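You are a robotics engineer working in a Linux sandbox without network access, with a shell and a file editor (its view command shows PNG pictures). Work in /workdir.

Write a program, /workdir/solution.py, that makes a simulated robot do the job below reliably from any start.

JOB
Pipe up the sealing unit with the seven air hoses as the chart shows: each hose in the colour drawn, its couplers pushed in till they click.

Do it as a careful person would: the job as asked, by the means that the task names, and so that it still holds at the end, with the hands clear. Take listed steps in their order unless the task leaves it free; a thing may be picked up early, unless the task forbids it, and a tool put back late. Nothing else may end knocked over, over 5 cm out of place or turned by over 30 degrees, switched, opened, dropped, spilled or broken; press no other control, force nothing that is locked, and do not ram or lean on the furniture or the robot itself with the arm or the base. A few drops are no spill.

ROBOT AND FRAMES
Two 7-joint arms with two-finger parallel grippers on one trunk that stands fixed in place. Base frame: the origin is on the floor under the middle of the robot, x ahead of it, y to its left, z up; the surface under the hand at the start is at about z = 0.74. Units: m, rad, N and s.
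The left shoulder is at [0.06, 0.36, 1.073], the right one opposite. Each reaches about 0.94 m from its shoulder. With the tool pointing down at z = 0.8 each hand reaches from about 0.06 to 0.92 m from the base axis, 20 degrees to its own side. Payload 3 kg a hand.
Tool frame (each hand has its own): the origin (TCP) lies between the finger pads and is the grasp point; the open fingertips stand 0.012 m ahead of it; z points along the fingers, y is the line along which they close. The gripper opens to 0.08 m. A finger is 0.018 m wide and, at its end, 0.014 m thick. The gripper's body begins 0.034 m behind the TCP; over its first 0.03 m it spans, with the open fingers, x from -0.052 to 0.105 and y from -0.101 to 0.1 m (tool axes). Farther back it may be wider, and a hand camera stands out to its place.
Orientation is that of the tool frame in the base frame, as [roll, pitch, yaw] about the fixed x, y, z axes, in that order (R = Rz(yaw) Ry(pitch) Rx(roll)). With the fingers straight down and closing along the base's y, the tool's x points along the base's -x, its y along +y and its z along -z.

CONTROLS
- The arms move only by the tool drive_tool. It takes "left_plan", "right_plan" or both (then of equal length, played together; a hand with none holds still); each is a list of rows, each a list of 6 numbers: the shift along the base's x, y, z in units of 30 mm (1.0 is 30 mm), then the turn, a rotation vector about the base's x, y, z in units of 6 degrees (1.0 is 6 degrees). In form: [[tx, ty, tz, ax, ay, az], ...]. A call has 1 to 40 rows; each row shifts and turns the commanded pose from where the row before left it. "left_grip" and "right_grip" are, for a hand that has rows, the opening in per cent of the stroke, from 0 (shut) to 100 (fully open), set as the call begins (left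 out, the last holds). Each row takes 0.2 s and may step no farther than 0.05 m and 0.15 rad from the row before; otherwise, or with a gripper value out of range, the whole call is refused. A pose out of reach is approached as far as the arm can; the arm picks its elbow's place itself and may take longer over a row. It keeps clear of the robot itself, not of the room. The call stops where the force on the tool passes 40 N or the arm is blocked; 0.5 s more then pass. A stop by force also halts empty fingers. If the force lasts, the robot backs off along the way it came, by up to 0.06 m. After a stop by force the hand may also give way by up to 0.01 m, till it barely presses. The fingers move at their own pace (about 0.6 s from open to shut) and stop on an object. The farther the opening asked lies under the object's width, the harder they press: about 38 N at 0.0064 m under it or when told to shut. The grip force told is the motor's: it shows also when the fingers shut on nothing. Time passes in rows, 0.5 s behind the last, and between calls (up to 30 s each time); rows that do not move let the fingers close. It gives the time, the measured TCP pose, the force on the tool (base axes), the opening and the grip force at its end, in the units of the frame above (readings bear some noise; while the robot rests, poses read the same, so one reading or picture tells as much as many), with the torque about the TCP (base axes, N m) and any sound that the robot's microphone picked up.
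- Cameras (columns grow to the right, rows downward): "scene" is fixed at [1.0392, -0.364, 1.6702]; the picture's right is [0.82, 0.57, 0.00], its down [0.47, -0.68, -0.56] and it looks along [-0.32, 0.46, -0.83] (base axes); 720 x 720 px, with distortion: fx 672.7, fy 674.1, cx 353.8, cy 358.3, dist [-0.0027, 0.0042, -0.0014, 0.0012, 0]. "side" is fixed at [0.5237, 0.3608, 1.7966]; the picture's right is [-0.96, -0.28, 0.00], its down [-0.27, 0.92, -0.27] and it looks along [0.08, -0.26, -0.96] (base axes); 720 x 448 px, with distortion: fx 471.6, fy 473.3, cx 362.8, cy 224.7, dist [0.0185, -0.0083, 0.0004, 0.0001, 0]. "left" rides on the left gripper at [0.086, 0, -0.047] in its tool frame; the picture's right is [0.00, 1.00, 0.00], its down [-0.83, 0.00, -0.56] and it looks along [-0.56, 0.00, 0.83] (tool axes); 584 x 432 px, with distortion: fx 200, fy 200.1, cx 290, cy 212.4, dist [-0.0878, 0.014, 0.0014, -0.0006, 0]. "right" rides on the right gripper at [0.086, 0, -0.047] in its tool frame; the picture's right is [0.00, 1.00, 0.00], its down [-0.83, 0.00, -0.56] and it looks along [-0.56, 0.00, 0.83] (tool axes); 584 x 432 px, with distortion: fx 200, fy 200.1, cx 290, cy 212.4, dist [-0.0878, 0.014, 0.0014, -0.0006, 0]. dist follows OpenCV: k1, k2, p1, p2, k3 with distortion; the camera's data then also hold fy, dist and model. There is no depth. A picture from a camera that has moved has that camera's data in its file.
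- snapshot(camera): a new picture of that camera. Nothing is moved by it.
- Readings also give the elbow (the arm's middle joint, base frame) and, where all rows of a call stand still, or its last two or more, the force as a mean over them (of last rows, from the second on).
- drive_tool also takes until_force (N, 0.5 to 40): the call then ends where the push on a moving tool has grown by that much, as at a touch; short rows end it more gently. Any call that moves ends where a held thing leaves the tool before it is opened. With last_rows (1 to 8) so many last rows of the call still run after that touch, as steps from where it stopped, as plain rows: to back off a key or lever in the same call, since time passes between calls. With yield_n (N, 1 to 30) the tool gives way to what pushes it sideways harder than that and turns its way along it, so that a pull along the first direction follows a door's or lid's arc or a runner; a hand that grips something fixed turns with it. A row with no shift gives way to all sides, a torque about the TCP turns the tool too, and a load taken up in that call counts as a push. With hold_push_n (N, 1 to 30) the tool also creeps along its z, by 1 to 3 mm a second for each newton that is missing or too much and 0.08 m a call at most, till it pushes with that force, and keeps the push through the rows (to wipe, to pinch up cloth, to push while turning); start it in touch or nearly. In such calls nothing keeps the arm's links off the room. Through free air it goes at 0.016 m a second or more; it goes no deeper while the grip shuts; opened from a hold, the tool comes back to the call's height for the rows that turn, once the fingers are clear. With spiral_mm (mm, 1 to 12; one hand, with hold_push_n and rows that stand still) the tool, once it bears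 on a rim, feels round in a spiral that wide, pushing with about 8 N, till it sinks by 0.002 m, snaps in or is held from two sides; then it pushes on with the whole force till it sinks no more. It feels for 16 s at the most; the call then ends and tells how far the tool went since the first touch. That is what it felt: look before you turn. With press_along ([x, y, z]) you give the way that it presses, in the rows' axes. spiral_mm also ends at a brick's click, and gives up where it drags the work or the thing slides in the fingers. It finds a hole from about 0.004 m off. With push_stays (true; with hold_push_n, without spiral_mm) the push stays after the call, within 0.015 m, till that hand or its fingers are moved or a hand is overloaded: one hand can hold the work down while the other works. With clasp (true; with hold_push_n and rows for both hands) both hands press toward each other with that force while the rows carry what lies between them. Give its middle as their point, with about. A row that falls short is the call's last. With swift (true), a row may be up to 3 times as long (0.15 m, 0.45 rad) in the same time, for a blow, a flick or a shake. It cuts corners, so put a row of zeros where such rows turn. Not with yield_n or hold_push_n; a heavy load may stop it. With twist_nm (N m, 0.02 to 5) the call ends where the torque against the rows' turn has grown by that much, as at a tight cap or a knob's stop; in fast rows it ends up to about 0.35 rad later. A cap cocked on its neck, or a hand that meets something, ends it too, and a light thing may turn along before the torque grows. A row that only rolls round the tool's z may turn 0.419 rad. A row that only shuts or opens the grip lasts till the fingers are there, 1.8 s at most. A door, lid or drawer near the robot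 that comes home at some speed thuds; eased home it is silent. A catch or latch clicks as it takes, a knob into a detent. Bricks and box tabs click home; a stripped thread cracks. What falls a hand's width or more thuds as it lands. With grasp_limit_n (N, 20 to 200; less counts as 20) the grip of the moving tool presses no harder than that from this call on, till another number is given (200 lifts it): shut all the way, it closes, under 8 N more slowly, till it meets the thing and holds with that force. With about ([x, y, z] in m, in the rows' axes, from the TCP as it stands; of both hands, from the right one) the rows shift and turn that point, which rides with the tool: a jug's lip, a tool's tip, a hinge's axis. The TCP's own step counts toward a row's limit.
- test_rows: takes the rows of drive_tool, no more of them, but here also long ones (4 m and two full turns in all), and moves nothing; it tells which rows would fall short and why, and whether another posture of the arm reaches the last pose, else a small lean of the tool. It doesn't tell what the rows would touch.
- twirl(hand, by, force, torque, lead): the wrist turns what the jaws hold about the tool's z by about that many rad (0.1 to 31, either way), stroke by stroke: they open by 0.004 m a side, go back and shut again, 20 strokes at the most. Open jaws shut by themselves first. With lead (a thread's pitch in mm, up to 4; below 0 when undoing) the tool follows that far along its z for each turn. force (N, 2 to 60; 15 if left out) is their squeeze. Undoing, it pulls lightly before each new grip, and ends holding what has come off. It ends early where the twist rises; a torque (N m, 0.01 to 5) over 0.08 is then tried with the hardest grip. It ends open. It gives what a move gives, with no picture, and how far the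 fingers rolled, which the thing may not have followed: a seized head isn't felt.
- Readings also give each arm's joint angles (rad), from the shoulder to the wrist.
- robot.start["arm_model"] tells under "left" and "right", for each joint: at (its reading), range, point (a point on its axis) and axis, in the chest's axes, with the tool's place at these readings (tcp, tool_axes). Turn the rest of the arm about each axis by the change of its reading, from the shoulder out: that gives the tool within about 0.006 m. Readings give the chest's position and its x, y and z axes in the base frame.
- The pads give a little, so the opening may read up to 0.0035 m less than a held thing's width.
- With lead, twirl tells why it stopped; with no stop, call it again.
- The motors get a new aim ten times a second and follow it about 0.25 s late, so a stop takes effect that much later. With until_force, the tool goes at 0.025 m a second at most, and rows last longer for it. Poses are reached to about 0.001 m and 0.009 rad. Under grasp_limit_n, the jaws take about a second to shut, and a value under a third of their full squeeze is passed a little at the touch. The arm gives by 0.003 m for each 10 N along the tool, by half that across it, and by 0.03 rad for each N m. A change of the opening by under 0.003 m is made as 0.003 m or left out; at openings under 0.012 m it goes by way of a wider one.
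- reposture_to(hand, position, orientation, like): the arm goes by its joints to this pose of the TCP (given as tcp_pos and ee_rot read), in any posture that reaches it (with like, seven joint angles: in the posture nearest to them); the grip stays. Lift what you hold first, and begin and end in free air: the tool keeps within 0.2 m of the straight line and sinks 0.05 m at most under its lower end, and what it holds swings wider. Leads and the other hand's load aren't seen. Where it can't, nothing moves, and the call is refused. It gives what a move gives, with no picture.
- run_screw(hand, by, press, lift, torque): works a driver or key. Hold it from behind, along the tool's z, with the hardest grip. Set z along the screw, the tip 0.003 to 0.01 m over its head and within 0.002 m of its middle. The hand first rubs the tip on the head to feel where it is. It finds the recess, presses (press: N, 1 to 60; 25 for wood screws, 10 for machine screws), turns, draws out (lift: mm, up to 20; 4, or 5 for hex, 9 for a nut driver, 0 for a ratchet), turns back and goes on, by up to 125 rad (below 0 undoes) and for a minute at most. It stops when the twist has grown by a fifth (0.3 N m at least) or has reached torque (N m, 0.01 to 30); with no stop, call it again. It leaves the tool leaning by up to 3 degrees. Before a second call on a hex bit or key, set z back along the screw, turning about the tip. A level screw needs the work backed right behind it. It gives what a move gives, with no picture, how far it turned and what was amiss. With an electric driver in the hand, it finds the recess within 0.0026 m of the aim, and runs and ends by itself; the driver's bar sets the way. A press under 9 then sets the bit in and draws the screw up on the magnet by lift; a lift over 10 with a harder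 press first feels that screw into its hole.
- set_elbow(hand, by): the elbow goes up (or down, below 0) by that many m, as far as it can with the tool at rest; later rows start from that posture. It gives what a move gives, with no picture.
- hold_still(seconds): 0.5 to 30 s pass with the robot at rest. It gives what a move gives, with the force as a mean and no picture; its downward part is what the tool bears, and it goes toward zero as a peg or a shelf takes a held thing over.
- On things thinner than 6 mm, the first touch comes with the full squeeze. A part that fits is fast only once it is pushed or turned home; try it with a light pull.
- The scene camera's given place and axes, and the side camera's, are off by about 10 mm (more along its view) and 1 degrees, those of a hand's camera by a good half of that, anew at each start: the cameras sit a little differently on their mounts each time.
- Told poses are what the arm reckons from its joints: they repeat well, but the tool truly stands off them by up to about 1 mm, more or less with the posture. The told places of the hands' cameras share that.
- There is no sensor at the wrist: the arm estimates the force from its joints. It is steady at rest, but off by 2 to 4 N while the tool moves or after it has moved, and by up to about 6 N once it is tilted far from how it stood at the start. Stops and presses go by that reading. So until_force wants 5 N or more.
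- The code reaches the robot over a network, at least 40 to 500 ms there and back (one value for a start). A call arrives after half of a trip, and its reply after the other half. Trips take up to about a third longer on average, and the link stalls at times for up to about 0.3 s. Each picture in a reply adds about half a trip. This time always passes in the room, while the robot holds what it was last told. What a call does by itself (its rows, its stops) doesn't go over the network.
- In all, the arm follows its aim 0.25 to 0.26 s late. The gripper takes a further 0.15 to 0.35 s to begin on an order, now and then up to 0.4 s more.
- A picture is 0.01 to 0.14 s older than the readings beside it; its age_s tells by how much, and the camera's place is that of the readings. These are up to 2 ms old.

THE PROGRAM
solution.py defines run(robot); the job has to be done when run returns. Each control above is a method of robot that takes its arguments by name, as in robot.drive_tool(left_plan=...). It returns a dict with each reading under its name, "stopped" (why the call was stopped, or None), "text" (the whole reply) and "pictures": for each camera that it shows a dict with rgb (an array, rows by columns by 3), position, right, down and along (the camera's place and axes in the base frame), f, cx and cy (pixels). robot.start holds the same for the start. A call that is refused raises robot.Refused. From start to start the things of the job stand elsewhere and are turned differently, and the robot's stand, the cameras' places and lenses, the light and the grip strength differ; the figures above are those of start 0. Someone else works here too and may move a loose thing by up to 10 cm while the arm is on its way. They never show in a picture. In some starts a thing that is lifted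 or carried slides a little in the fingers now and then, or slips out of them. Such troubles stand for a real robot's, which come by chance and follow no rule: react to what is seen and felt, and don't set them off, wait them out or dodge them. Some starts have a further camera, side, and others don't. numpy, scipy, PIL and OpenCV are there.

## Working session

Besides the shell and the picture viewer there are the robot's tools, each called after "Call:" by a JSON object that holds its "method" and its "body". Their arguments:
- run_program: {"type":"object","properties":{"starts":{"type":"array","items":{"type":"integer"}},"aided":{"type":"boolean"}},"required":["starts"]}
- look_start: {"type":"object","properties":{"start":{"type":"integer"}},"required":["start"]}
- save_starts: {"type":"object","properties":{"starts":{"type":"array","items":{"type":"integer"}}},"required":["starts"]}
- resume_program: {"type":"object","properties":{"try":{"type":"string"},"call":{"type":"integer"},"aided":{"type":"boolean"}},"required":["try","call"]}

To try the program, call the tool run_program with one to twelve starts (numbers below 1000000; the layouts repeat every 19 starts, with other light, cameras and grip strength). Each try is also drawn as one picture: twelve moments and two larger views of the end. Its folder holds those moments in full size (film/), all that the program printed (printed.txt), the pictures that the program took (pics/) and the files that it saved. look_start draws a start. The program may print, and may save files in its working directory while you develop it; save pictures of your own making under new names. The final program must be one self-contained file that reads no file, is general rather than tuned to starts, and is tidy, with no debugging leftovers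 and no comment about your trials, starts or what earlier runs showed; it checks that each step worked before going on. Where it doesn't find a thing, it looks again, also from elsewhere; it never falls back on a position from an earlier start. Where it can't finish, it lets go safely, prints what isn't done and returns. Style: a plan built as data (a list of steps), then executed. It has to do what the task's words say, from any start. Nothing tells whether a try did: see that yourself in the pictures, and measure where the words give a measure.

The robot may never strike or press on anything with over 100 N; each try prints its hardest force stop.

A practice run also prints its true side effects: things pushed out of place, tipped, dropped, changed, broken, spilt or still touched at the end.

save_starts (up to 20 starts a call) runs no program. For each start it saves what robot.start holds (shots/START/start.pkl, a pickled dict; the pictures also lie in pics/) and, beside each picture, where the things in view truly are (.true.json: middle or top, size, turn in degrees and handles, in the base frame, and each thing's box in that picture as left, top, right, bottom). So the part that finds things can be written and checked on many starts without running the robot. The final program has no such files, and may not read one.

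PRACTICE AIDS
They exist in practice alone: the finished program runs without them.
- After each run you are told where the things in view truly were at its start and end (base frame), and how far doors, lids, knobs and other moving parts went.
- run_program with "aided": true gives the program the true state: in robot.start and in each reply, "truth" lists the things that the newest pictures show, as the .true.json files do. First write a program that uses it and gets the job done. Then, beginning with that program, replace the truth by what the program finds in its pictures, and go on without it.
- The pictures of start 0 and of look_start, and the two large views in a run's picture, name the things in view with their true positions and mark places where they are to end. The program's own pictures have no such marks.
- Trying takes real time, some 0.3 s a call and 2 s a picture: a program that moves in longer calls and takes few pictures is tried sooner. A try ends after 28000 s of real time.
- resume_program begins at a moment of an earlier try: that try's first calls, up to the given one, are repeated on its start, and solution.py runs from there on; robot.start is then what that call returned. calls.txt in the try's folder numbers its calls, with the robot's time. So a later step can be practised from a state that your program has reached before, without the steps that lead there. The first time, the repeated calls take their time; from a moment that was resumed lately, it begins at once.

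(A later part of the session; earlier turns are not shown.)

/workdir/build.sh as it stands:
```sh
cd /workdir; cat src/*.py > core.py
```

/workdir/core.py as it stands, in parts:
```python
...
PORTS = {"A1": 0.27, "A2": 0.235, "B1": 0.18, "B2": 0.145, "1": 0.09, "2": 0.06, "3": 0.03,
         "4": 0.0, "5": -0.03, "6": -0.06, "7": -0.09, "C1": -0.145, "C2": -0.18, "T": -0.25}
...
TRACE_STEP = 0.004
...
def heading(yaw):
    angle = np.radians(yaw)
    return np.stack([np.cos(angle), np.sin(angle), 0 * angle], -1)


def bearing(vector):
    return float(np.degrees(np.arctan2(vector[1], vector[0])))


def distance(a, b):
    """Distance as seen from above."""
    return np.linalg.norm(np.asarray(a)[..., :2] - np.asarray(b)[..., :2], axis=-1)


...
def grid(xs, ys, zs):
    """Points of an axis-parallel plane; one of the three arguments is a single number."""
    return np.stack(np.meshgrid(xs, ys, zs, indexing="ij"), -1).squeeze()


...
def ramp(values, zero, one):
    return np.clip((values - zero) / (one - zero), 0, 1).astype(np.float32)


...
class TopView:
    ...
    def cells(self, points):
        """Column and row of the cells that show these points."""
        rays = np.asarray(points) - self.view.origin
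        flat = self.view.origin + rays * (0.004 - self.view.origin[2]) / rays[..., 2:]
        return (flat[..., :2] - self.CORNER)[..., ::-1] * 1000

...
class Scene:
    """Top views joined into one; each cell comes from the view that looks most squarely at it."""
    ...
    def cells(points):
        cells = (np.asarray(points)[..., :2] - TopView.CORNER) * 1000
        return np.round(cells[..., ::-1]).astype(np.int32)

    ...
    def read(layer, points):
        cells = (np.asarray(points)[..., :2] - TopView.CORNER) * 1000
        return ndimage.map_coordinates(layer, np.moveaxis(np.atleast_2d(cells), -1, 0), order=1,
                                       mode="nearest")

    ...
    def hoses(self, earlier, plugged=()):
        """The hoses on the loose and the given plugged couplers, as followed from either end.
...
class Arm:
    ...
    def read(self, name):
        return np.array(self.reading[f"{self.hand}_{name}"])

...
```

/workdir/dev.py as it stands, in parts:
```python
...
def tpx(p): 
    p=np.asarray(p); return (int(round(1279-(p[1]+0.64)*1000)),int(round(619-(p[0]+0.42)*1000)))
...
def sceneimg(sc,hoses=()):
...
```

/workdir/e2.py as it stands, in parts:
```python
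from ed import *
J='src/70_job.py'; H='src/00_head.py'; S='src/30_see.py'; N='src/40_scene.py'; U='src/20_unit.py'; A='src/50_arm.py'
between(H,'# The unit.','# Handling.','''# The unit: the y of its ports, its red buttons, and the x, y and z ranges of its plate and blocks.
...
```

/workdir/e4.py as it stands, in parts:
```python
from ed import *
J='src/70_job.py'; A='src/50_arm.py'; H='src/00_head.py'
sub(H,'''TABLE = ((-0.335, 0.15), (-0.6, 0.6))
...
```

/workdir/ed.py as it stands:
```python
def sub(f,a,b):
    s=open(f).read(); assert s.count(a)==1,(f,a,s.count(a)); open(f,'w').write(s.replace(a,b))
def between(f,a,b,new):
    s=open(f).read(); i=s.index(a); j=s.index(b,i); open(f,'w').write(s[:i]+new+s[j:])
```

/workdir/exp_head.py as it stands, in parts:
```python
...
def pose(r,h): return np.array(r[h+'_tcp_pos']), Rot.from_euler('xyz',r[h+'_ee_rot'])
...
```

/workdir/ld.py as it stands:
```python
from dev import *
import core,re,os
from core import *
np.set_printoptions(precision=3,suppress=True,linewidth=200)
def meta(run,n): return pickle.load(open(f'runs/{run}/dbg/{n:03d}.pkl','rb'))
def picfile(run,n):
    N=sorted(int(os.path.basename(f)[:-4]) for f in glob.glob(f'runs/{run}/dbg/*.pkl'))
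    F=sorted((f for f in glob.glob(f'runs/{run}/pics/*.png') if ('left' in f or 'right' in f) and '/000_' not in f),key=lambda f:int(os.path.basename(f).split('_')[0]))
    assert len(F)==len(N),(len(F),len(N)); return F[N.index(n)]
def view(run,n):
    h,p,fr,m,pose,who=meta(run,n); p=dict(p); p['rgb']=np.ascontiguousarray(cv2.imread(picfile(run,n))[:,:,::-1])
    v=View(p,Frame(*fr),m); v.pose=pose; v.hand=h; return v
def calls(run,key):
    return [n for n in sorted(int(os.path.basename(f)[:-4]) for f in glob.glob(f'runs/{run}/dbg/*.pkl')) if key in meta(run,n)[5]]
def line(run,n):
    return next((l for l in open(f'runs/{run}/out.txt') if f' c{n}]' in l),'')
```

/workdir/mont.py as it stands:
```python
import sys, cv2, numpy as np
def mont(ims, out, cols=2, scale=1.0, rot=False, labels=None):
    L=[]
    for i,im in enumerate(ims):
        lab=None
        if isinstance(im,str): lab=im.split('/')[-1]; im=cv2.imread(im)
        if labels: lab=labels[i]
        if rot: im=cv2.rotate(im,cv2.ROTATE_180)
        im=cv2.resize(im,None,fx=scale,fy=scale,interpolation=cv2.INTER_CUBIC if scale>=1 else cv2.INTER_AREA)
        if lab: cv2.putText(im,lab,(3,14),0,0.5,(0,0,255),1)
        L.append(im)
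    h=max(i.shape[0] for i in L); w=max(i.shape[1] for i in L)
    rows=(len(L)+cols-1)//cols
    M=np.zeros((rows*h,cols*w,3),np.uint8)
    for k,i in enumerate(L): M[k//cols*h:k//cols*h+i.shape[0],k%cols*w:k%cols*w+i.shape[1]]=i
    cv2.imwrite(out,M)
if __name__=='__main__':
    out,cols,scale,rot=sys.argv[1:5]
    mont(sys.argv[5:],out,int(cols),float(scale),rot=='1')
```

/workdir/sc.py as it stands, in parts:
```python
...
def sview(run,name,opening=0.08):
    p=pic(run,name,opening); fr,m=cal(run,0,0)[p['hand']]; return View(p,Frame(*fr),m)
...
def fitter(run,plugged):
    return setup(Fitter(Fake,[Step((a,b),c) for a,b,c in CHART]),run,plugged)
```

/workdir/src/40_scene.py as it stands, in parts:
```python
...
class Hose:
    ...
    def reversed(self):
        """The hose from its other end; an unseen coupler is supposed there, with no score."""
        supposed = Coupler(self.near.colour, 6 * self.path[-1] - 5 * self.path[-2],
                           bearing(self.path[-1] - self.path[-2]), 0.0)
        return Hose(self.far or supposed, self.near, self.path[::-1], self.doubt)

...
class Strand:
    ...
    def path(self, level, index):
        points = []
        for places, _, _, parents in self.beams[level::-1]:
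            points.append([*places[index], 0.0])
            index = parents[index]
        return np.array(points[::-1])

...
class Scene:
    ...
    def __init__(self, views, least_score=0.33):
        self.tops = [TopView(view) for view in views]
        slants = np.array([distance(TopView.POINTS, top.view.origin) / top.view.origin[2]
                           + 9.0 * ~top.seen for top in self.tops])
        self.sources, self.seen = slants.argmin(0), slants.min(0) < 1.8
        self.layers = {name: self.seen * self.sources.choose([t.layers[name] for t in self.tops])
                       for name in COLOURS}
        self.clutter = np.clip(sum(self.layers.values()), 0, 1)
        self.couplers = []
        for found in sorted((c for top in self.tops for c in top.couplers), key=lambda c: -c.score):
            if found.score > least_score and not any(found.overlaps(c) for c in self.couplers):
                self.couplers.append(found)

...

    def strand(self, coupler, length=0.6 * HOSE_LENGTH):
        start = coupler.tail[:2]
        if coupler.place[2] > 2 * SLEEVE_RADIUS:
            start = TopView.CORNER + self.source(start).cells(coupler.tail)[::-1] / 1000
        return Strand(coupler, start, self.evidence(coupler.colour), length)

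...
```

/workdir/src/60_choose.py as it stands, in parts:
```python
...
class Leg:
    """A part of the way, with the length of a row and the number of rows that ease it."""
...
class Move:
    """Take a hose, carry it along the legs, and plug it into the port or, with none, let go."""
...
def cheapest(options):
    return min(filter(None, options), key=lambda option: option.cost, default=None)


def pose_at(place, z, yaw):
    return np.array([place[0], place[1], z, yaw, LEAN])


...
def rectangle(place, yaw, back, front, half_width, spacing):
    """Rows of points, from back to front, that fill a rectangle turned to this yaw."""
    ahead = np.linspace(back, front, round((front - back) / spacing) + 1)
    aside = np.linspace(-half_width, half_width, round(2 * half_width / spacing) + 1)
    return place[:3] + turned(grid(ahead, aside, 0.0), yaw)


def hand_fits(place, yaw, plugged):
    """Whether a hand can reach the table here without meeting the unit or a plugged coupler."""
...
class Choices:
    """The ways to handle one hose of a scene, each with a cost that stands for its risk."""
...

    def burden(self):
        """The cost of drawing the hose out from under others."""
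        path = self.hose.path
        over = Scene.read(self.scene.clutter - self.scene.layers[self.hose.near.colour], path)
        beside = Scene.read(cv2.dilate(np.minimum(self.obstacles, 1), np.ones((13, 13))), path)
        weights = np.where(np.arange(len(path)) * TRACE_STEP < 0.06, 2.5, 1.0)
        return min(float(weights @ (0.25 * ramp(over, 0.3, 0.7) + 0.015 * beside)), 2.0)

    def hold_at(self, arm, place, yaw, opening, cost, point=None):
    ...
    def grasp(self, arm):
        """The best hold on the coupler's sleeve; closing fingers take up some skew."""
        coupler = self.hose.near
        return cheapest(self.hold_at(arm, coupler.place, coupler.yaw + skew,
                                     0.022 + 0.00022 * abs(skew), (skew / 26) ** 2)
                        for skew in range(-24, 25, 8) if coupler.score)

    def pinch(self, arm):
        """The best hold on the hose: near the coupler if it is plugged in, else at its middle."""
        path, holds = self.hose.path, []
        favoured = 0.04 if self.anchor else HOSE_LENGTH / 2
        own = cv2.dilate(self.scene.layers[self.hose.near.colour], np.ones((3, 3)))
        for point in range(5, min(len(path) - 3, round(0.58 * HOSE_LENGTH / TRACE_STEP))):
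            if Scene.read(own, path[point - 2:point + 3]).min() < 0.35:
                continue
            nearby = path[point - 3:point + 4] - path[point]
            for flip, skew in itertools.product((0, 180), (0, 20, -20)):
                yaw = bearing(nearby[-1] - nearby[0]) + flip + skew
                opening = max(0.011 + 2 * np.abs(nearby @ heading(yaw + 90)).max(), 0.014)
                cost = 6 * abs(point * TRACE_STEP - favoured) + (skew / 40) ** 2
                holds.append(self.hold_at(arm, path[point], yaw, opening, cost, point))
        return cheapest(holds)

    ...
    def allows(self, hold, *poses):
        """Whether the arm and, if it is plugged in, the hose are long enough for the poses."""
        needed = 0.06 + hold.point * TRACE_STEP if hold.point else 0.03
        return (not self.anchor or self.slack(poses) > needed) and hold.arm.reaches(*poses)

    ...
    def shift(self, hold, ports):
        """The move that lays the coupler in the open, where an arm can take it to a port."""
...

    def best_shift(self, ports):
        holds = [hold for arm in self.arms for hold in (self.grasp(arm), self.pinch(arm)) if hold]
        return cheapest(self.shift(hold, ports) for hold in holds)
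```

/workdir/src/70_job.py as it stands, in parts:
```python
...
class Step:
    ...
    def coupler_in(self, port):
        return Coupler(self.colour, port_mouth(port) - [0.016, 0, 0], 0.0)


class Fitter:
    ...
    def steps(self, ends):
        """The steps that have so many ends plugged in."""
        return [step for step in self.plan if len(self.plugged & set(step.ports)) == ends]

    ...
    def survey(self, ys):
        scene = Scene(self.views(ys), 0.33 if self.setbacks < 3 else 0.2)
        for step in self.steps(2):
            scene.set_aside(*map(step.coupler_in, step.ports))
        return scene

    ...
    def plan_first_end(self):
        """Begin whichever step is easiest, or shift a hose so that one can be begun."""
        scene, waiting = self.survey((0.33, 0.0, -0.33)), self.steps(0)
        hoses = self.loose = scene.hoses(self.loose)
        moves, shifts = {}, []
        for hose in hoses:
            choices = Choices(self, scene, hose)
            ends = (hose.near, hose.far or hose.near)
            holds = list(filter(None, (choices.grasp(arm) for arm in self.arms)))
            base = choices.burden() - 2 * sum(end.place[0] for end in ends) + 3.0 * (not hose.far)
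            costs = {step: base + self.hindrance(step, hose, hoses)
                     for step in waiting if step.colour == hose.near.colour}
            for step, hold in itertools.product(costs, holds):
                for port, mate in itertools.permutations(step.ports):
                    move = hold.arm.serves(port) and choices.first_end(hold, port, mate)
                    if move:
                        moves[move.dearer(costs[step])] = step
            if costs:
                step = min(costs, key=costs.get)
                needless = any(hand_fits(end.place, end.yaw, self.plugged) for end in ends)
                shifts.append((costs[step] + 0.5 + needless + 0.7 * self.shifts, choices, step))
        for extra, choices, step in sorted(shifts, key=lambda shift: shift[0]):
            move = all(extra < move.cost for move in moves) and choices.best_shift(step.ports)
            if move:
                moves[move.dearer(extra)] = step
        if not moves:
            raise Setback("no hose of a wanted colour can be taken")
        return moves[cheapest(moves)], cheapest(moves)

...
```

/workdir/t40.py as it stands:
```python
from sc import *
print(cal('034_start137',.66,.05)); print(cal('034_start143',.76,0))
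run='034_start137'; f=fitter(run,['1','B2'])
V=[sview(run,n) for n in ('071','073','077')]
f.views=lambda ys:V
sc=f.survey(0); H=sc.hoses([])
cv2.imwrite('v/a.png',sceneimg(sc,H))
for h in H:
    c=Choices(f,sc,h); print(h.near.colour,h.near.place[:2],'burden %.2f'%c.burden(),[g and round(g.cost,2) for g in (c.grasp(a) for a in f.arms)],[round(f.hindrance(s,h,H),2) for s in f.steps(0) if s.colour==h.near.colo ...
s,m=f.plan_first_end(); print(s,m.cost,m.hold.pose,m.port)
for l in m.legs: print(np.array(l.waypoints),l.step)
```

Call:
{"method": "resume_program", "body": {"try": "034_start137", "call": 67}}

```text
start 137: the program ran to its end; ended at 209 s after 18 calls; force stops 0; side effects: air blue hose b is still touched; picture: runs/036_start137/film.png
truly, at the start (base frame, m): black air hose middle [0.369, 0.477, 0.744]; black coupler middle [0.388, 0.349, 0.747], turned -170.0 degrees; black coupler middle [0.429, 0.369, 0.747], turned -158.0 degrees; blue air hose middle [0.443, -0.218, 0.743]; blue coupler middle [0.39, -0.103, 0.747], turned 157.0 degrees; blue coupler middle [0.433, -0.092, 0.747], turned 164.0 degrees; black air hose middle [0.545, 0.44, 0.743]; black coupler middle [0.576, 0.316, 0.747], turned 30.0 degrees; black coupler middle [0.617, 0.335, 0.747], turned -176.0 degrees; blue air hose middle [0.44, 0.441, 0.743]; blue coupler middle [0.484, 0.323, 0.747], turned -164.0 degrees; blue coupler middle [0.522, 0.345, 0.747], turned -164.0 degrees; yellow air hose middle [0.455, 0.114, 0.743]; yellow coupler middle [0.367, 0.204, 0.747], turned 160.0 degrees; yellow coupler middle [0.404, 0.229, 0.747], turned -172.0 degrees; black air hose middle [0.496, -0.341, 0.744]
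truly, at the end (base frame, m): black air hose middle [0.369, 0.477, 0.744]; black coupler middle [0.388, 0.349, 0.747], turned -170.0 degrees; black coupler middle [0.429, 0.369, 0.747], turned -158.0 degrees; blue air hose middle [0.449, -0.114, 0.945]; blue coupler middle [0.351, -0.08, 0.752], turned 43.0 degrees; blue coupler middle [0.546, -0.107, 1.126], turned 83.0 degrees; black air hose middle [0.528, 0.17, 0.768]; black coupler middle [0.648, 0.195, 0.782], turned 106.0 degrees; black coupler middle [0.648, 0.14, 0.782], turned 90.0 degrees; blue air hose middle [0.44, 0.441, 0.743]; blue coupler middle [0.484, 0.323, 0.747], turned -165.0 degrees; blue coupler middle [0.522, 0.345, 0.747], turned -176.0 degrees; yellow air hose middle [0.455, 0.114, 0.743]; yellow coupler middle [0.367, 0.204, 0.747], turned -180.0 degrees; yellow coupler middle [0.404, 0.229, 0.747], turned 61.0 degrees; black air hose middle [0.364, -0.207, 0.75]
[ -0.226  -0.146   0.016 105.515   9.969]
```

```bash
cd /workdir && cat > t41.py <<'E'
from dev import *
R=sorted(glob.glob('runs/0*'))[-1]
F=sorted(f for f in glob.glob(R+'/pics/*scene.png'))[-9:]
mont([cv2.imread(f)[100:420,0:340] for f in F[3:]],'v/a.png',3,1.2)
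E
python3 t41.py
```

```text
(no output)
```

View /workdir/v/a.png

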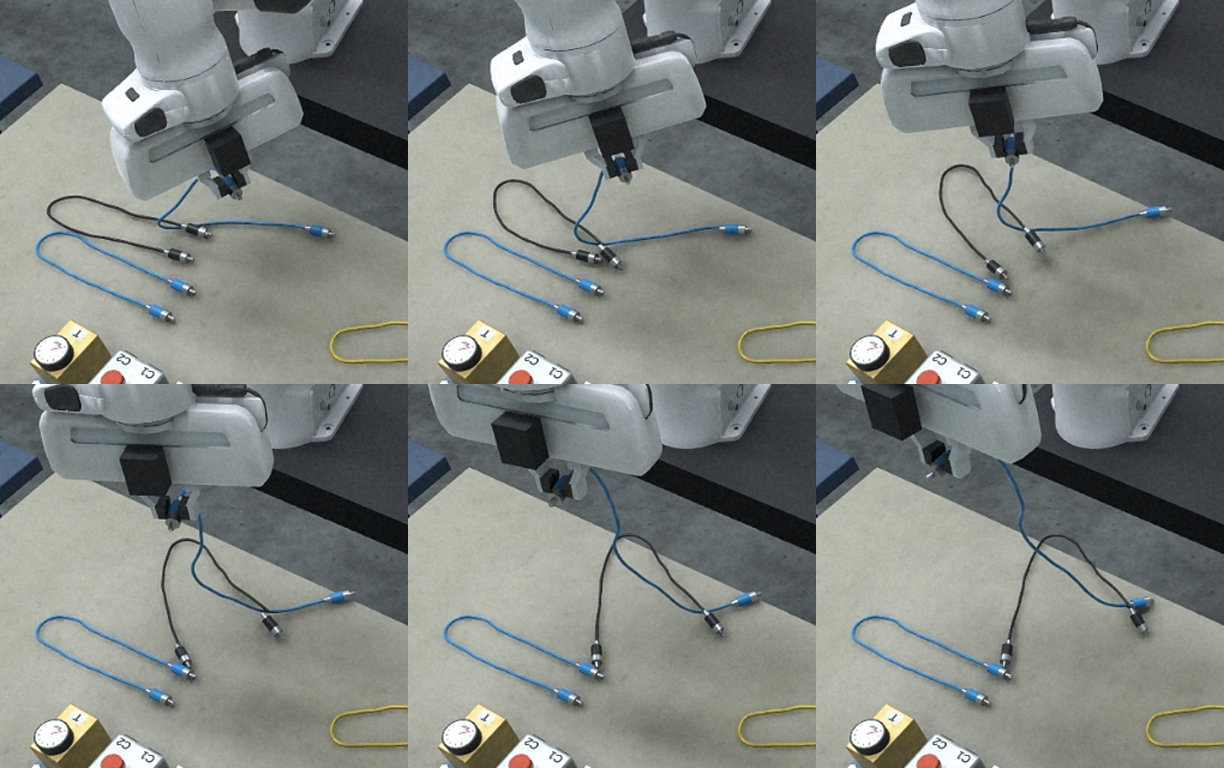

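```bash
cd /workdir && nproc && cat > t42.py <<'E'
from ld import *
from multiprocessing import Pool
cv2.setNumThreads(1)
def full(h):
    e=lambda c:[c.place+s*heading(c.yaw) for s in np.arange(0.02,-0.021,-0.004)]
    return np.r_[e(h.near),h.path,e(h.far)[::-1]][:,:2]
def cross(a,b):
    da,db=np.diff(a,axis=0)[:,None],np.diff(b,axis=0)[None]; d=b[None,:-1]-a[:-1,None]
    cr=lambda u,v:u[...,0]*v[...,1]-u[...,1]*v[...,0]
    den=cr(da,db)+1e-15; s,t=cr(d,db)/den,cr(d,da)/den
    return [(a[i]+s[i,j]*da[i,0],i,j) for i,j in np.argwhere((s>=0)&(s<1)&(t>=0)&(t<1))]
def job(run):
    try:
        N=calls(run,'views')[:3]; V=[view(run,n) for n in N]
        if len(V)<3 or N[0]>40: return None
    except Exception as e: return None
    sc=Scene(V); H=[h for h in sc.hoses([]) if h.far][::2]
    sh=np.choose(sc.sources[...,None],[t.shades for t in sc.tops]); luma=(sh@[.3,.59,.11]).astype(np.float32)
    out=[]
    for a,b in itertools.combinations(sorted(H,key=lambda h:h.near.colour),2):
        for p,i,j in cross(full(a),full(b)):
            la,lb=(np.median(Scene.read(luma,h.path)) for h in (a,b)); lc=Scene.read(luma,p)[0]
            c,r=Scene.cells(p); out.append((a.near.colour,b.near.colour,p,la,lb,lc,np.clip(sh[r-15:r+16,c-15:c+16,::-1]*160,0,255).astype(np.uint8),i,j))
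    return run,len(H),out
if __name__=='__main__':
    R=[r.split('/')[1] for r in sorted(glob.glob('runs/0[123]*/dbg'))]
    O=[o for o in Pool(4).map(job,R) if o]; pickle.dump(O,open('cross.pkl','wb')); print(len(O),[o[1] for o in O])
E
python3 t42.py; python3 - <<'E'
import pickle,numpy as np,cv2
from mont import mont
O=pickle.load(open('cross.pkl','rb')); G={}
for run,n,out in O:
    L=int(run.split('start')[1])%19
    for a,b,p,la,lb,lc,im,i,j in out:
        k=next((k for k in G if k[:3]==(L,a,b) and np.hypot(k[3]-p[0],k[4]-p[1])<0.012),(L,a,b,round(p[0],3),round(p[1],3)))
        G.setdefault(k,[]).append(((lc-lb)/(la-lb) if a!=b else np.nan,im,i,j))
ims=[];lab=[]
for n,k in enumerate(sorted(G)):
    print(n,*k,G[k][0][2:],np.round([g[0] for g in G[k]],2)); ims.append(G[k][-1][1]); lab.append('%d %.2f'%(n,G[k][-1][0]))
mont(ims,'v/a.png',12,4,labels=lab)
E
```

```text
2
22 [7, 7, 7, 7, 7, 7, 7, 7, 13, 7, 7, 7, 7, 7, 7, 7, 7, 7, 7, 7, 5, 7]
0 2 black blue -0.07 -0.333 (np.int64(49), np.int64(102)) [0.41]
1 3 black black -0.218 0.248 (np.int64(45), np.int64(107)) [nan]
2 3 black black -0.2 0.31 (np.int64(64), np.int64(91)) [nan]
3 3 black blue -0.177 0.313 (np.int64(70), np.int64(19)) [1.07]
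4 3 black blue -0.15 -0.344 (np.int64(28), np.int64(67)) [0.28]
5 3 black blue -0.143 0.268 (np.int64(84), np.int64(113)) [0.8]
6 3 blue yellow -0.162 -0.182 (np.int64(17), np.int64(66)) [0.77]
7 4 black blue -0.277 0.457 (np.int64(40), np.int64(67)) [1.05]
8 4 black blue -0.267 0.424 (np.int64(31), np.int64(75)) [0.98]
9 4 black blue -0.191 -0.359 (np.int64(25), np.int64(61)) [1.16]
10 6 black black -0.258 0.321 (np.int64(115), np.int64(16)) [nan]
11 6 black black -0.245 0.442 (np.int64(84), np.int64(46)) [nan]
12 6 black black -0.212 0.333 (np.int64(12), np.int64(117)) [nan]
13 6 black black -0.21 0.345 (np.int64(16), np.int64(114)) [nan]
14 6 black black -0.2 0.437 (np.int64(39), np.int64(91)) [nan]
15 6 black black -0.197 -0.394 (np.int64(21), np.int64(105)) [nan]
16 6 black black -0.196 0.504 (np.int64(56), np.int64(73)) [nan nan nan]
17 6 black black -0.194 -0.461 (np.int64(37), np.int64(88)) [nan]
18 6 black black -0.193 -0.498 (np.int64(47), np.int64(79)) [nan]
19 6 black black -0.193 -0.442 (np.int64(33), np.int64(93)) [nan]
20 6 black black -0.191 0.478 (np.int64(49), np.int64(80)) [nan]
21 6 black black -0.177 -0.55 (np.int64(61), np.int64(65)) [nan]
22 6 black black -0.146 -0.541 (np.int64(71), np.int64(56)) [nan]
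23 6 black black -0.146 -0.396 (np.int64(108), np.int64(18)) [nan nan]
24 6 black black -0.14 -0.424 (np.int64(101), np.int64(25)) [nan]
25 6 black black -0.137 -0.519 (np.int64(77), np.int64(50)) [nan]
26 6 black black -0.04 0.277 (np.int64(9), np.int64(106)) [nan nan nan nan]
27 6 black black -0.024 0.296 (np.int64(15), np.int64(23)) [nan]
28 6 black black 0.045 0.387 (np.int64(44), np.int64(52)) [nan nan]
29 6 black black 0.065 0.408 (np.int64(51), np.int64(59)) [nan nan]
30 6 black blue -0.14 -0.426 (np.int64(101), np.int64(87)) [0.99 1.02 0.96 0.97]
31 6 black blue -0.134 -0.509 (np.int64(79), np.int64(59)) [0.98 0.98 0.98 0.98]
32 6 black blue -0.129 -0.388 (np.int64(96), np.int64(38)) [0.99 1.  ]
33 6 black blue -0.123 -0.471 (np.int64(75), np.int64(66)) [1.02 0.96]
34 6 black blue -0.087 0.255 (np.int64(120), np.int64(78)) [-0.25]
35 6 black blue -0.06 0.218 (np.int64(0), np.int64(90)) [0.34 0.49]
36 6 blue blue -0.165 -0.489 (np.int64(70), np.int64(57)) [nan]
37 6 blue blue -0.155 -0.453 (np.int64(79), np.int64(47)) [nan]
38 6 blue blue -0.153 -0.508 (np.int64(64), np.int64(63)) [nan]
39 6 blue blue -0.145 0.26 (np.int64(51), np.int64(59)) [nan]
40 6 blue blue -0.134 -0.509 (np.int64(59), np.int64(67)) [nan nan]
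41 6 blue blue -0.121 -0.379 (np.int64(100), np.int64(27)) [nan]
42 6 blue blue -0.115 0.235 (np.int64(41), np.int64(67)) [nan nan]
43 6 blue blue -0.109 -0.345 (np.int64(109), np.int64(18)) [nan]
44 6 blue blue -0.105 -0.458 (np.int64(44), np.int64(82)) [nan]
45 6 blue blue -0.098 0.232 (np.int64(36), np.int64(45)) [nan]
46 6 blue blue -0.09 -0.412 (np.int64(31), np.int64(95)) [nan]
47 6 blue blue -0.078 0.226 (np.int64(31), np.int64(76)) [nan]
48 6 blue blue -0.071 -0.357 (np.int64(17), np.int64(109)) [nan]
49 6 blue blue -0.063 0.215 (np.int64(26), np.int64(81)) [nan nan nan]
50 6 blue blue -0.049 0.177 (np.int64(15), np.int64(23)) [nan nan nan nan]
51 6 blue blue -0.049 0.204 (np.int64(22), np.int64(30)) [nan nan]
52 6 yellow yellow -0.271 -0.084 (np.int64(49), np.int64(57)) [nan]
53 6 yellow yellow -0.263 0.008 (np.int64(26), np.int64(34)) [nan]
54 6 yellow yellow -0.256 0.073 (np.int64(10), np.int64(17)) [nan]
55 6 yellow yellow -0.254 0.102 (np.int64(3), np.int64(10)) [nan]
56 6 yellow yellow -0.219 -0.067 (np.int64(81), np.int64(72)) [nan]
57 7 black blue -0.259 0.312 (np.int64(58), np.int64(97)) [-0.02 -0.44]
58 8 black blue -0.208 -0.315 (np.int64(15), np.int64(79)) [0.3]
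59 8 black blue -0.178 -0.363 (np.int64(98), np.int64(64)) [0.06]
60 8 blue blue -0.16 -0.361 (np.int64(38), np.int64(59)) [nan]
61 8 blue blue -0.147 -0.31 (np.int64(24), np.int64(45)) [nan]
62 8 blue blue -0.137 -0.283 (np.int64(17), np.int64(38)) [nan nan]
63 9 black blue -0.271 0.237 (np.int64(106), np.int64(42)) [1.13]
64 9 black blue -0.255 0.215 (np.int64(11), np.int64(35)) [0.88]
65 9 black blue -0.253 0.307 (np.int64(88), np.int64(69)) [1.12]
66 9 black blue -0.223 0.265 (np.int64(26), np.int64(82)) [0.97]
67 9 black blue -0.186 -0.326 (np.int64(25), np.int64(54)) [1.1]
68 10 black blue -0.243 -0.233 (np.int64(45), np.int64(110)) [-0.1]
69 10 black blue -0.228 -0.289 (np.int64(65), np.int64(96)) [0.1]
70 10 black blue -0.225 0.335 (np.int64(65), np.int64(93)) [0.91]
71 10 blue yellow -0.253 -0.182 (np.int64(123), np.int64(65)) [-0.2]
72 11 black black -0.209 0.33 (np.int64(9), np.int64(54)) [nan]
73 11 black blue -0.245 0.331 (np.int64(64), np.int64(79)) [0.43]
74 11 black blue -0.241 0.281 (np.int64(78), np.int64(91)) [0.]
75 11 black blue -0.201 0.212 (np.int64(98), np.int64(13)) [0.04]
76 11 black blue -0.197 0.372 (np.int64(20), np.int64(53)) [1.07]
77 11 black blue -0.196 0.303 (np.int64(47), np.int64(36)) [-0.45]
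78 11 blue yellow -0.244 -0.195 (np.int64(0), np.int64(62)) [-0.63]
79 11 blue yellow -0.215 -0.172 (np.int64(109), np.int64(72)) [1.]
80 11 blue yellow -0.215 -0.159 (np.int64(113), np.int64(76)) [0.45]
81 12 black blue -0.254 0.305 (np.int64(73), np.int64(33)) [1.28 1.18 1.38]
82 13 black blue -0.056 0.25 (np.int64(0), np.int64(23)) [-2.21]
83 14 black blue -0.129 0.307 (np.int64(69), np.int64(96)) [0.11]
84 14 blue blue -0.192 -0.326 (np.int64(40), np.int64(90)) [nan]
85 14 blue blue -0.162 -0.399 (np.int64(64), np.int64(71)) [nan]
86 15 black blue -0.074 0.283 (np.int64(83), np.int64(63)) [1.16 1.15]
87 16 black blue -0.118 -0.286 (np.int64(50), np.int64(18)) [-0.02 -0.44]
88 17 black black -0.142 0.29 (np.int64(67), np.int64(100)) [nan]
89 17 black blue -0.147 -0.276 (np.int64(48), np.int64(84)) [1.01]
90 17 black blue -0.139 -0.308 (np.int64(57), np.int64(76)) [0.97]
91 17 black blue -0.108 -0.238 (np.int64(34), np.int64(33)) [1.]
92 17 black blue -0.097 -0.272 (np.int64(73), np.int64(42)) [1.3]
93 17 blue blue -0.087 -0.332 (np.int64(57), np.int64(18)) [nan]
94 17 blue blue -0.086 -0.317 (np.int64(53), np.int64(15)) [nan]
```

View /workdir/v/a.png

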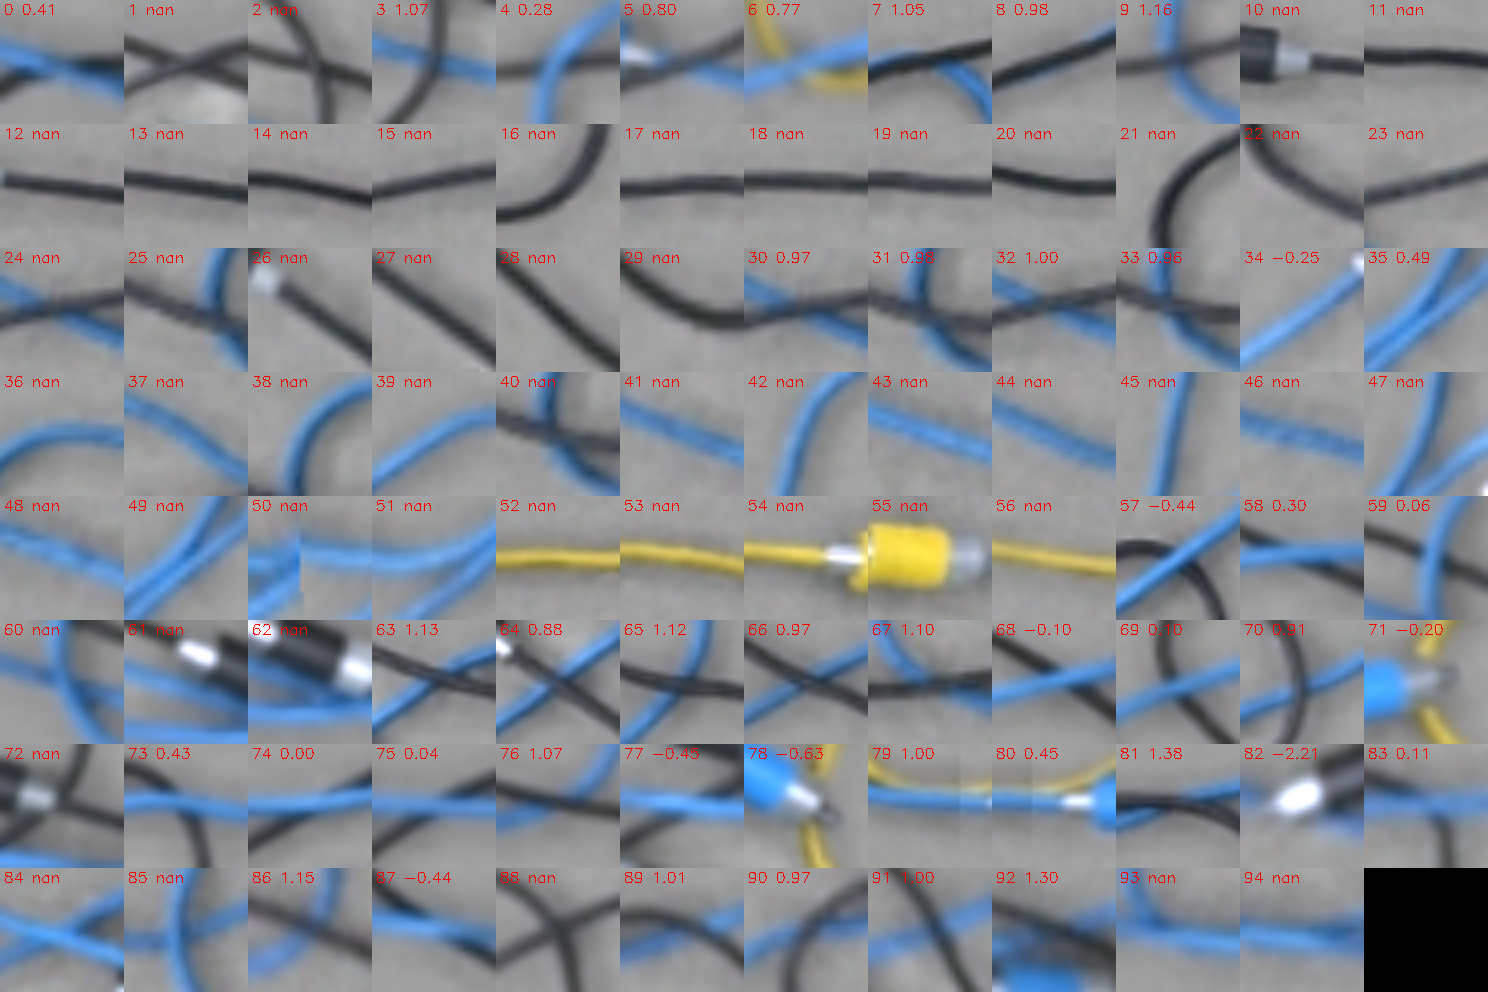

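```bash
cd /workdir && python3 - <<'E'
from ed import *
sub('src/40_scene.py','''        self.clutter = np.clip(sum(self.layers.values()), 0, 1)
''','''        self.clutter = np.clip(sum(self.layers.values()), 0, 1)
        self.light = self.sources.choose([top.shades @ [0.3, 0.59, 0.11] for top in self.tops])
''')
sub('src/40_scene.py','''    def strand(self, coupler,''','''    def lies_under(self, hose, other):
        """How surely a hose lies under another, going by the brightness where they cross."""
        mine, theirs = (cv2.polylines(np.zeros(self.seen.shape, np.uint8), [self.cells(each.path)],
                                      False, 1, lineType=4) > 0 for each in (hose, other))
        if other.near in (hose.near, hose.far) or not np.any(mine & theirs):
            return 0.0
        if other.near.colour == hose.near.colour:
            return 0.5
        own, crossed, both = (np.median(self.light[at]) for at in (mine, theirs, mine & theirs))
        darker_on_top = both < 0.62 * min(own, crossed) + 0.38 * max(own, crossed)
        return float(darker_on_top == (crossed < own))

    def strand(self, coupler,''')
sub('src/60_choose.py','''    def burden(self):
        """The cost of drawing the hose out from under others."""
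''','''    def burden(self, loose):
        """The cost of drawing the hose out from under others; loose ones may be dragged along."""
''')
sub('src/60_choose.py','''        return min(float(weights @ (0.25 * ramp(over, 0.3, 0.7) + 0.015 * beside)), 2.0)
''','''        ridden = max(self.scene.lies_under(self.hose, other) for other in loose)
        return (min(float(weights @ (0.25 * ramp(over, 0.3, 0.7) + 0.015 * beside)), 2.0)
                + ridden * (2 + 3 * ramp(path[:, 0].min(), -0.18, -0.28)))
''')
sub('src/70_job.py','''            base = choices.burden() - 2 * sum(end.place[0] for end in ends) + 3.0 * (not hose.far)
''','''            base = choices.burden(hoses) - 2 * sum(e.place[0] for e in ends) + 3.0 * (not hose.far)
''')
E
sh build.sh; sed -i 's/c.burden()/c.burden(H)/; /^print(cal/d; /^for l in m.legs/d' t40.py; python3 t40.py
cat > t43.py <<'E'
from sc import *
run='034_start143'; f=fitter(run,set(PORTS)-{'C2'}); step=f.steps(1)[0]; ims=[]
for n in ('342','345','347','351','353'):
    V=[sview(run,n)]; f.views=lambda ys:V
    sc=f.survey(0); root=step.coupler_in('6'); H=sc.hoses([],[root]); hose=next(h for h in H if h.near is root).reversed()
    c=Choices(f,sc,replace(hose,far=None),'6'); im=sceneimg(sc,H)
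    print(n,hose.near,hose.doubt)
    for a in f.arms:
        for h in (c.grasp(a),c.pinch(a)):
            if h:
                m=c.shift(h,['C2']); print('  ',a.hand,h.point,h.pose,'%.2f'%h.cost,h.opening,m and (m.cost,m.landing))
                R=core.rectangle(h.pose,h.pose[3],-.01,.012,h.opening/2+.014,.002)
                cv2.polylines(im,[cv2.convexHull(np.array([tpx(p) for p in R.reshape(-1,3)]))],True,(0,255,0),1)
    ims.append(im[120:470,620:1080])
mont(ims,'v/a.png',3,1.2)
E
python3 t43.py
```

```text
yellow [-0.253  0.175] burden 0.10 [np.float64(2.69), np.float64(1.83)] [2.95]
yellow [-0.29  0.15] burden 0.04 [np.float64(0.91), np.float64(0.36)] [3.55]
blue [-0.225 -0.146] burden 4.67 [np.float64(0.37), np.float64(0.13)] [0.24, 1.68, np.float64(-0.69)]
blue [-0.268 -0.157] burden 4.67 [np.float64(0.37), np.float64(0.12)] [0.53, 1.97, np.float64(-0.39)]
black [-0.208 -0.278] burden 0.38 [None, np.float64(2.58)] [2.48, np.float64(1.03)]
black [-0.163 -0.27 ] burden 0.34 [None, np.float64(1.79)] [2.35, np.float64(0.9)]
black [-0.233  0.323] burden 0.66 [np.float64(2.11), None] [np.float64(1.33), 2.88]
black [-0.273  0.303] burden 0.48 [np.float64(0.08), None] [np.float64(1.06), 2.61]
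blue [-0.126 -0.234] burden 0.14 [np.float64(1.12), np.float64(0.1)] [0.24, 1.68, np.float64(0.43)]
blue [-0.081 -0.232] burden 0.14 [None, None] [0.24, 1.68, np.float64(0.43)]
blue [-0.179  0.277] burden 6.85 [np.float64(0.08), None] [np.float64(0.34), np.float64(0.88), 2.04]
blue [-0.141  0.299] burden 6.85 [np.float64(0.07), None] [np.float64(0.7), np.float64(1.24), 2.4]
blue hose from 7 to C1 1.677785434722899 [-0.126 -0.234  0.015 92.25  10.   ] C1
342 Coupler(colour='black', place=array([ 0.002, -0.32 ,  0.007]), yaw=np.float64(-26.0), score=np.float64(0.7662640382242656)) 27.904291530645583
   right 34 [ -0.104  -0.208   0.014 -30.343  10.   ] 0.89 0.021391501181213572 (np.float64(7.14625092553044), array([-0.14, -0.12,  0.  ]))
345 Coupler(colour='black', place=array([ 0.086, -0.329,  0.   ]), yaw=-10.000000000000265, score=0.0) 0.0
   right 49 [ -0.092  -0.235   0.014 -39.     10.   ] 3.27 0.019208483439816064 None
347 Coupler(colour='black', place=array([ 0.002, -0.319,  0.007]), yaw=np.float64(-26.0), score=np.float64(0.8701791914588709)) 17.648966898422
   right 42 [-0.108 -0.177  0.014 51.5   10.   ] 3.01 0.021449445270681267 None
351 Coupler(colour='black', place=array([ 0.003, -0.32 ,  0.007]), yaw=np.float64(-26.75), score=np.float64(0.9340962145433951)) 20.54002821011369
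   right 39 [-0.11  -0.189  0.014 87.184 10.   ] 4.48 0.018495687348481685 None
353 Coupler(colour='black', place=array([ 0.003, -0.32 ,  0.007]), yaw=np.float64(-26.25), score=np.float64(0.5916050875188993)) 24.591073055179308
```

View /workdir/v/a.png

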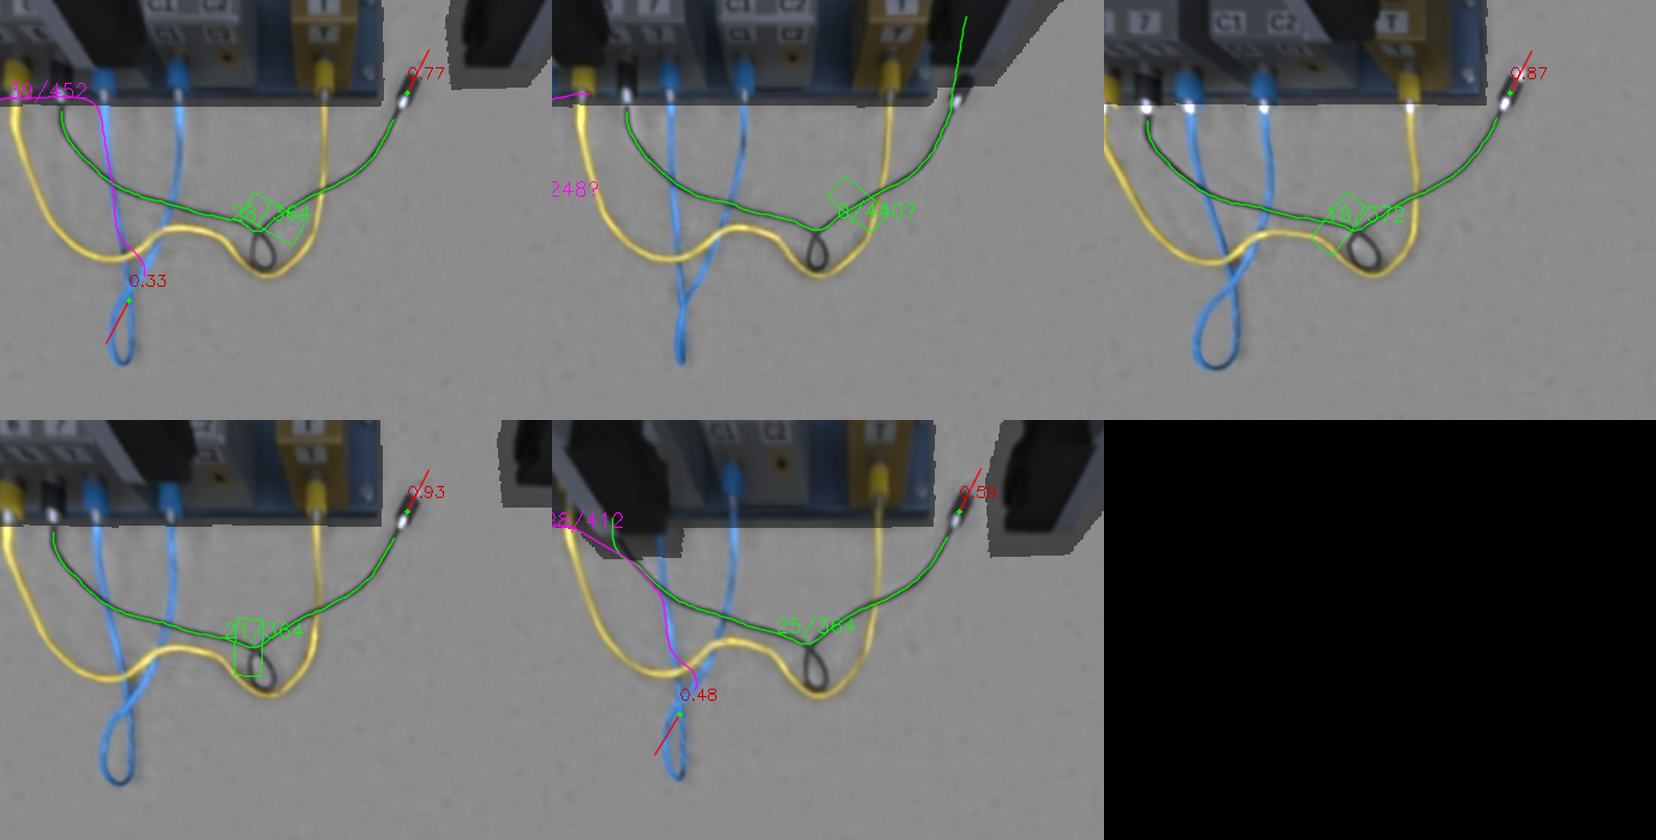

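```bash
cd /workdir && python3 - <<'E'
from ed import *
between('src/60_choose.py','''            nearby = path[point - 3:point + 4] - path[point]
''','''                cost = 6 * abs(point * TRACE_STEP''','''            nearby = path[max(point - 7, 0):point + 8] - path[point]
            for flip, skew in itertools.product((0, 180), (0, 20, -20, 40, -40, 55, -55)):
                yaw = bearing(path[point + 3] - path[point - 3]) + flip + skew
                between = nearby[np.abs(nearby @ heading(yaw)) < 0.0125]
                opening = max(0.011 + 2 * np.abs(between @ heading(yaw + 90)).max(), 0.014)
''')
sub('src/60_choose.py','''    def best_shift(self, ports):
        holds = [hold for arm in self.arms for hold in (self.grasp(arm), self.pinch(arm)) if hold]
        return cheapest(self.shift(hold, ports) for hold in holds)
''','''    def tug(self, hold):
        """The last resort: draw a pinched hose over the table, so that its coupler trails out."""
        coupler, moves = self.hose.near, []
        for place in grid(np.arange(-0.26, -0.09, 0.02), np.arange(-0.45, 0.46, 0.03),
                          0.0).reshape(-1, 3):
            over, end = (pose_at(place, z, hold.pose[3]) for z in (0.08, 0.035))
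            trail = distance(hold.pose, coupler.place) / (distance(place, coupler.place) + 1e-6)
            if trail < 0.8 and self.allows(hold, over) and hand_fits(end, end[3], self.plugged):
                landing = place + trail * (coupler.place - place)
                cost = 5 + 12 * abs(landing[0] + 0.19) + Scene.read(self.crowding, landing)[0]
                way = [pose_at(hold.pose, over[2], over[3]), over, end]
                moves.append(Move(hold.cost + cost, self, hold, [Leg(way, 0.02)], landing))
        return cheapest(moves)

    def best_shift(self, ports):
        holds = [hold for arm in self.arms for hold in (self.grasp(arm), self.pinch(arm)) if hold]
        return (cheapest(self.shift(hold, ports) for hold in holds)
                or cheapest(self.tug(hold) for hold in holds if hold.point))
''')
E
sh build.sh; sed -i "s/m and (m.cost,m.landing))/m and (m.cost,m.landing),'tug',(lambda t:t and (t.cost,t.landing,t.legs[0].waypoints[-1]))(c.tug(h)))/" t43.py; time python3 t43.py
```

```text
342 Coupler(colour='black', place=array([ 0.002, -0.32 ,  0.007]), yaw=np.float64(-26.0), score=np.float64(0.7662640382242656)) 27.904291530645583
   left 36 [ -0.11   -0.202   0.014 -21.554  10.   ] 6.21 0.06001641900644282 None tug (np.float64(12.976724707321099), array([-0.074, -0.198,  0.004]), array([ -0.16 ,  -0.06 ,   0.035, -21.554,  10.   ]))
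   right 34 [ -0.104  -0.208   0.014 -30.343  10.   ] 0.89 0.021391501181213572 (np.float64(7.14625092553044), array([-0.14, -0.12,  0.  ])) tug (np.float64(7.64325052056877), array([-0.066, -0.196,  0.004]), array([ -0.14 ,  -0.06 ,   0.035, -30.343,  10.   ]))
345 Coupler(colour='black', place=array([ 0.086, -0.329,  0.   ]), yaw=-10.000000000000265, score=0.0) 0.0
   left 59 [ -0.112  -0.201   0.014 -32.432  10.   ] 9.78 0.06485380155729087 None tug (np.float64(18.24828769066147), array([ 0.002, -0.218,  0.   ]), array([ -0.14 ,  -0.03 ,   0.035, -32.432,  10.   ]))
   right 35 [-0.064 -0.283  0.014 -8.165 10.   ] 2.65 0.03391103562428084 None tug (np.float64(9.443750005611848), array([-0.073, -0.212,  0.   ]), array([-0.2  , -0.12 ,  0.035, -8.165, 10.   ]))
347 Coupler(colour='black', place=array([ 0.002, -0.319,  0.007]), yaw=np.float64(-26.0), score=np.float64(0.8701791914588709)) 17.648966898422
   left 44 [-0.106 -0.17   0.014 21.73  10.   ] 6.33 0.04555258739608603 None tug (np.float64(13.249320608004073), array([-0.07 , -0.191,  0.004]), array([-0.16 , -0.03 ,  0.035, 21.73 , 10.   ]))
   right 10 [-0.053 -0.286  0.014 13.166 10.   ] 1.91 0.05310218826845994 (np.float64(2.0710205364546326), array([-0.17, -0.33,  0.  ])) tug (np.float64(6.9104650135926855), array([-0.19 ,  0.034,  0.001]), array([-0.22 ,  0.09 ,  0.035, 13.166, 10.   ]))
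351 Coupler(colour='black', place=array([ 0.003, -0.32 ,  0.007]), yaw=np.float64(-26.75), score=np.float64(0.9340962145433951)) 20.54002821011369
   left 36 [ -0.107  -0.2     0.014 -23.736  10.   ] 6.73 0.06079285344977735 None tug (np.float64(13.585385257798347), array([-0.062, -0.203,  0.004]), array([ -0.14 ,  -0.06 ,   0.035, -23.736,  10.   ]))
   right 9 [-0.05  -0.291  0.014 17.25  10.   ] 2.16 0.06238811685769685 (np.float64(2.3226401498854328), array([-0.17, -0.33,  0.  ])) tug (np.float64(7.1644928665885335), array([-0.19 ,  0.008,  0.001]), array([-0.22 ,  0.06 ,  0.035, 17.25 , 10.   ]))
353 Coupler(colour='black', place=array([ 0.003, -0.32 ,  0.007]), yaw=np.float64(-26.25), score=np.float64(0.5916050875188993)) 24.591073055179308
   left 36 [ -0.105  -0.199   0.014 -26.993  10.   ] 5.16 0.062142620562651074 None tug (np.float64(11.849826527864455), array([-0.066, -0.272,  0.005]), array([ -0.2  ,  -0.18 ,   0.035, -26.993,  10.   ]))
   right 33 [ -0.098  -0.209   0.014 -12.75   10.   ] 1.65 0.03265782867191534 (np.float64(4.853032051627541), array([-0.14, -0.15,  0.  ])) tug (np.float64(8.167852082578927), array([-0.093, -0.26 ,  0.004]), array([ -0.22 ,  -0.18 ,   0.035, -12.75 ,  10.   ]))
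real	0m26.287s
user	0m26.067s
sys	0m0.484s
```

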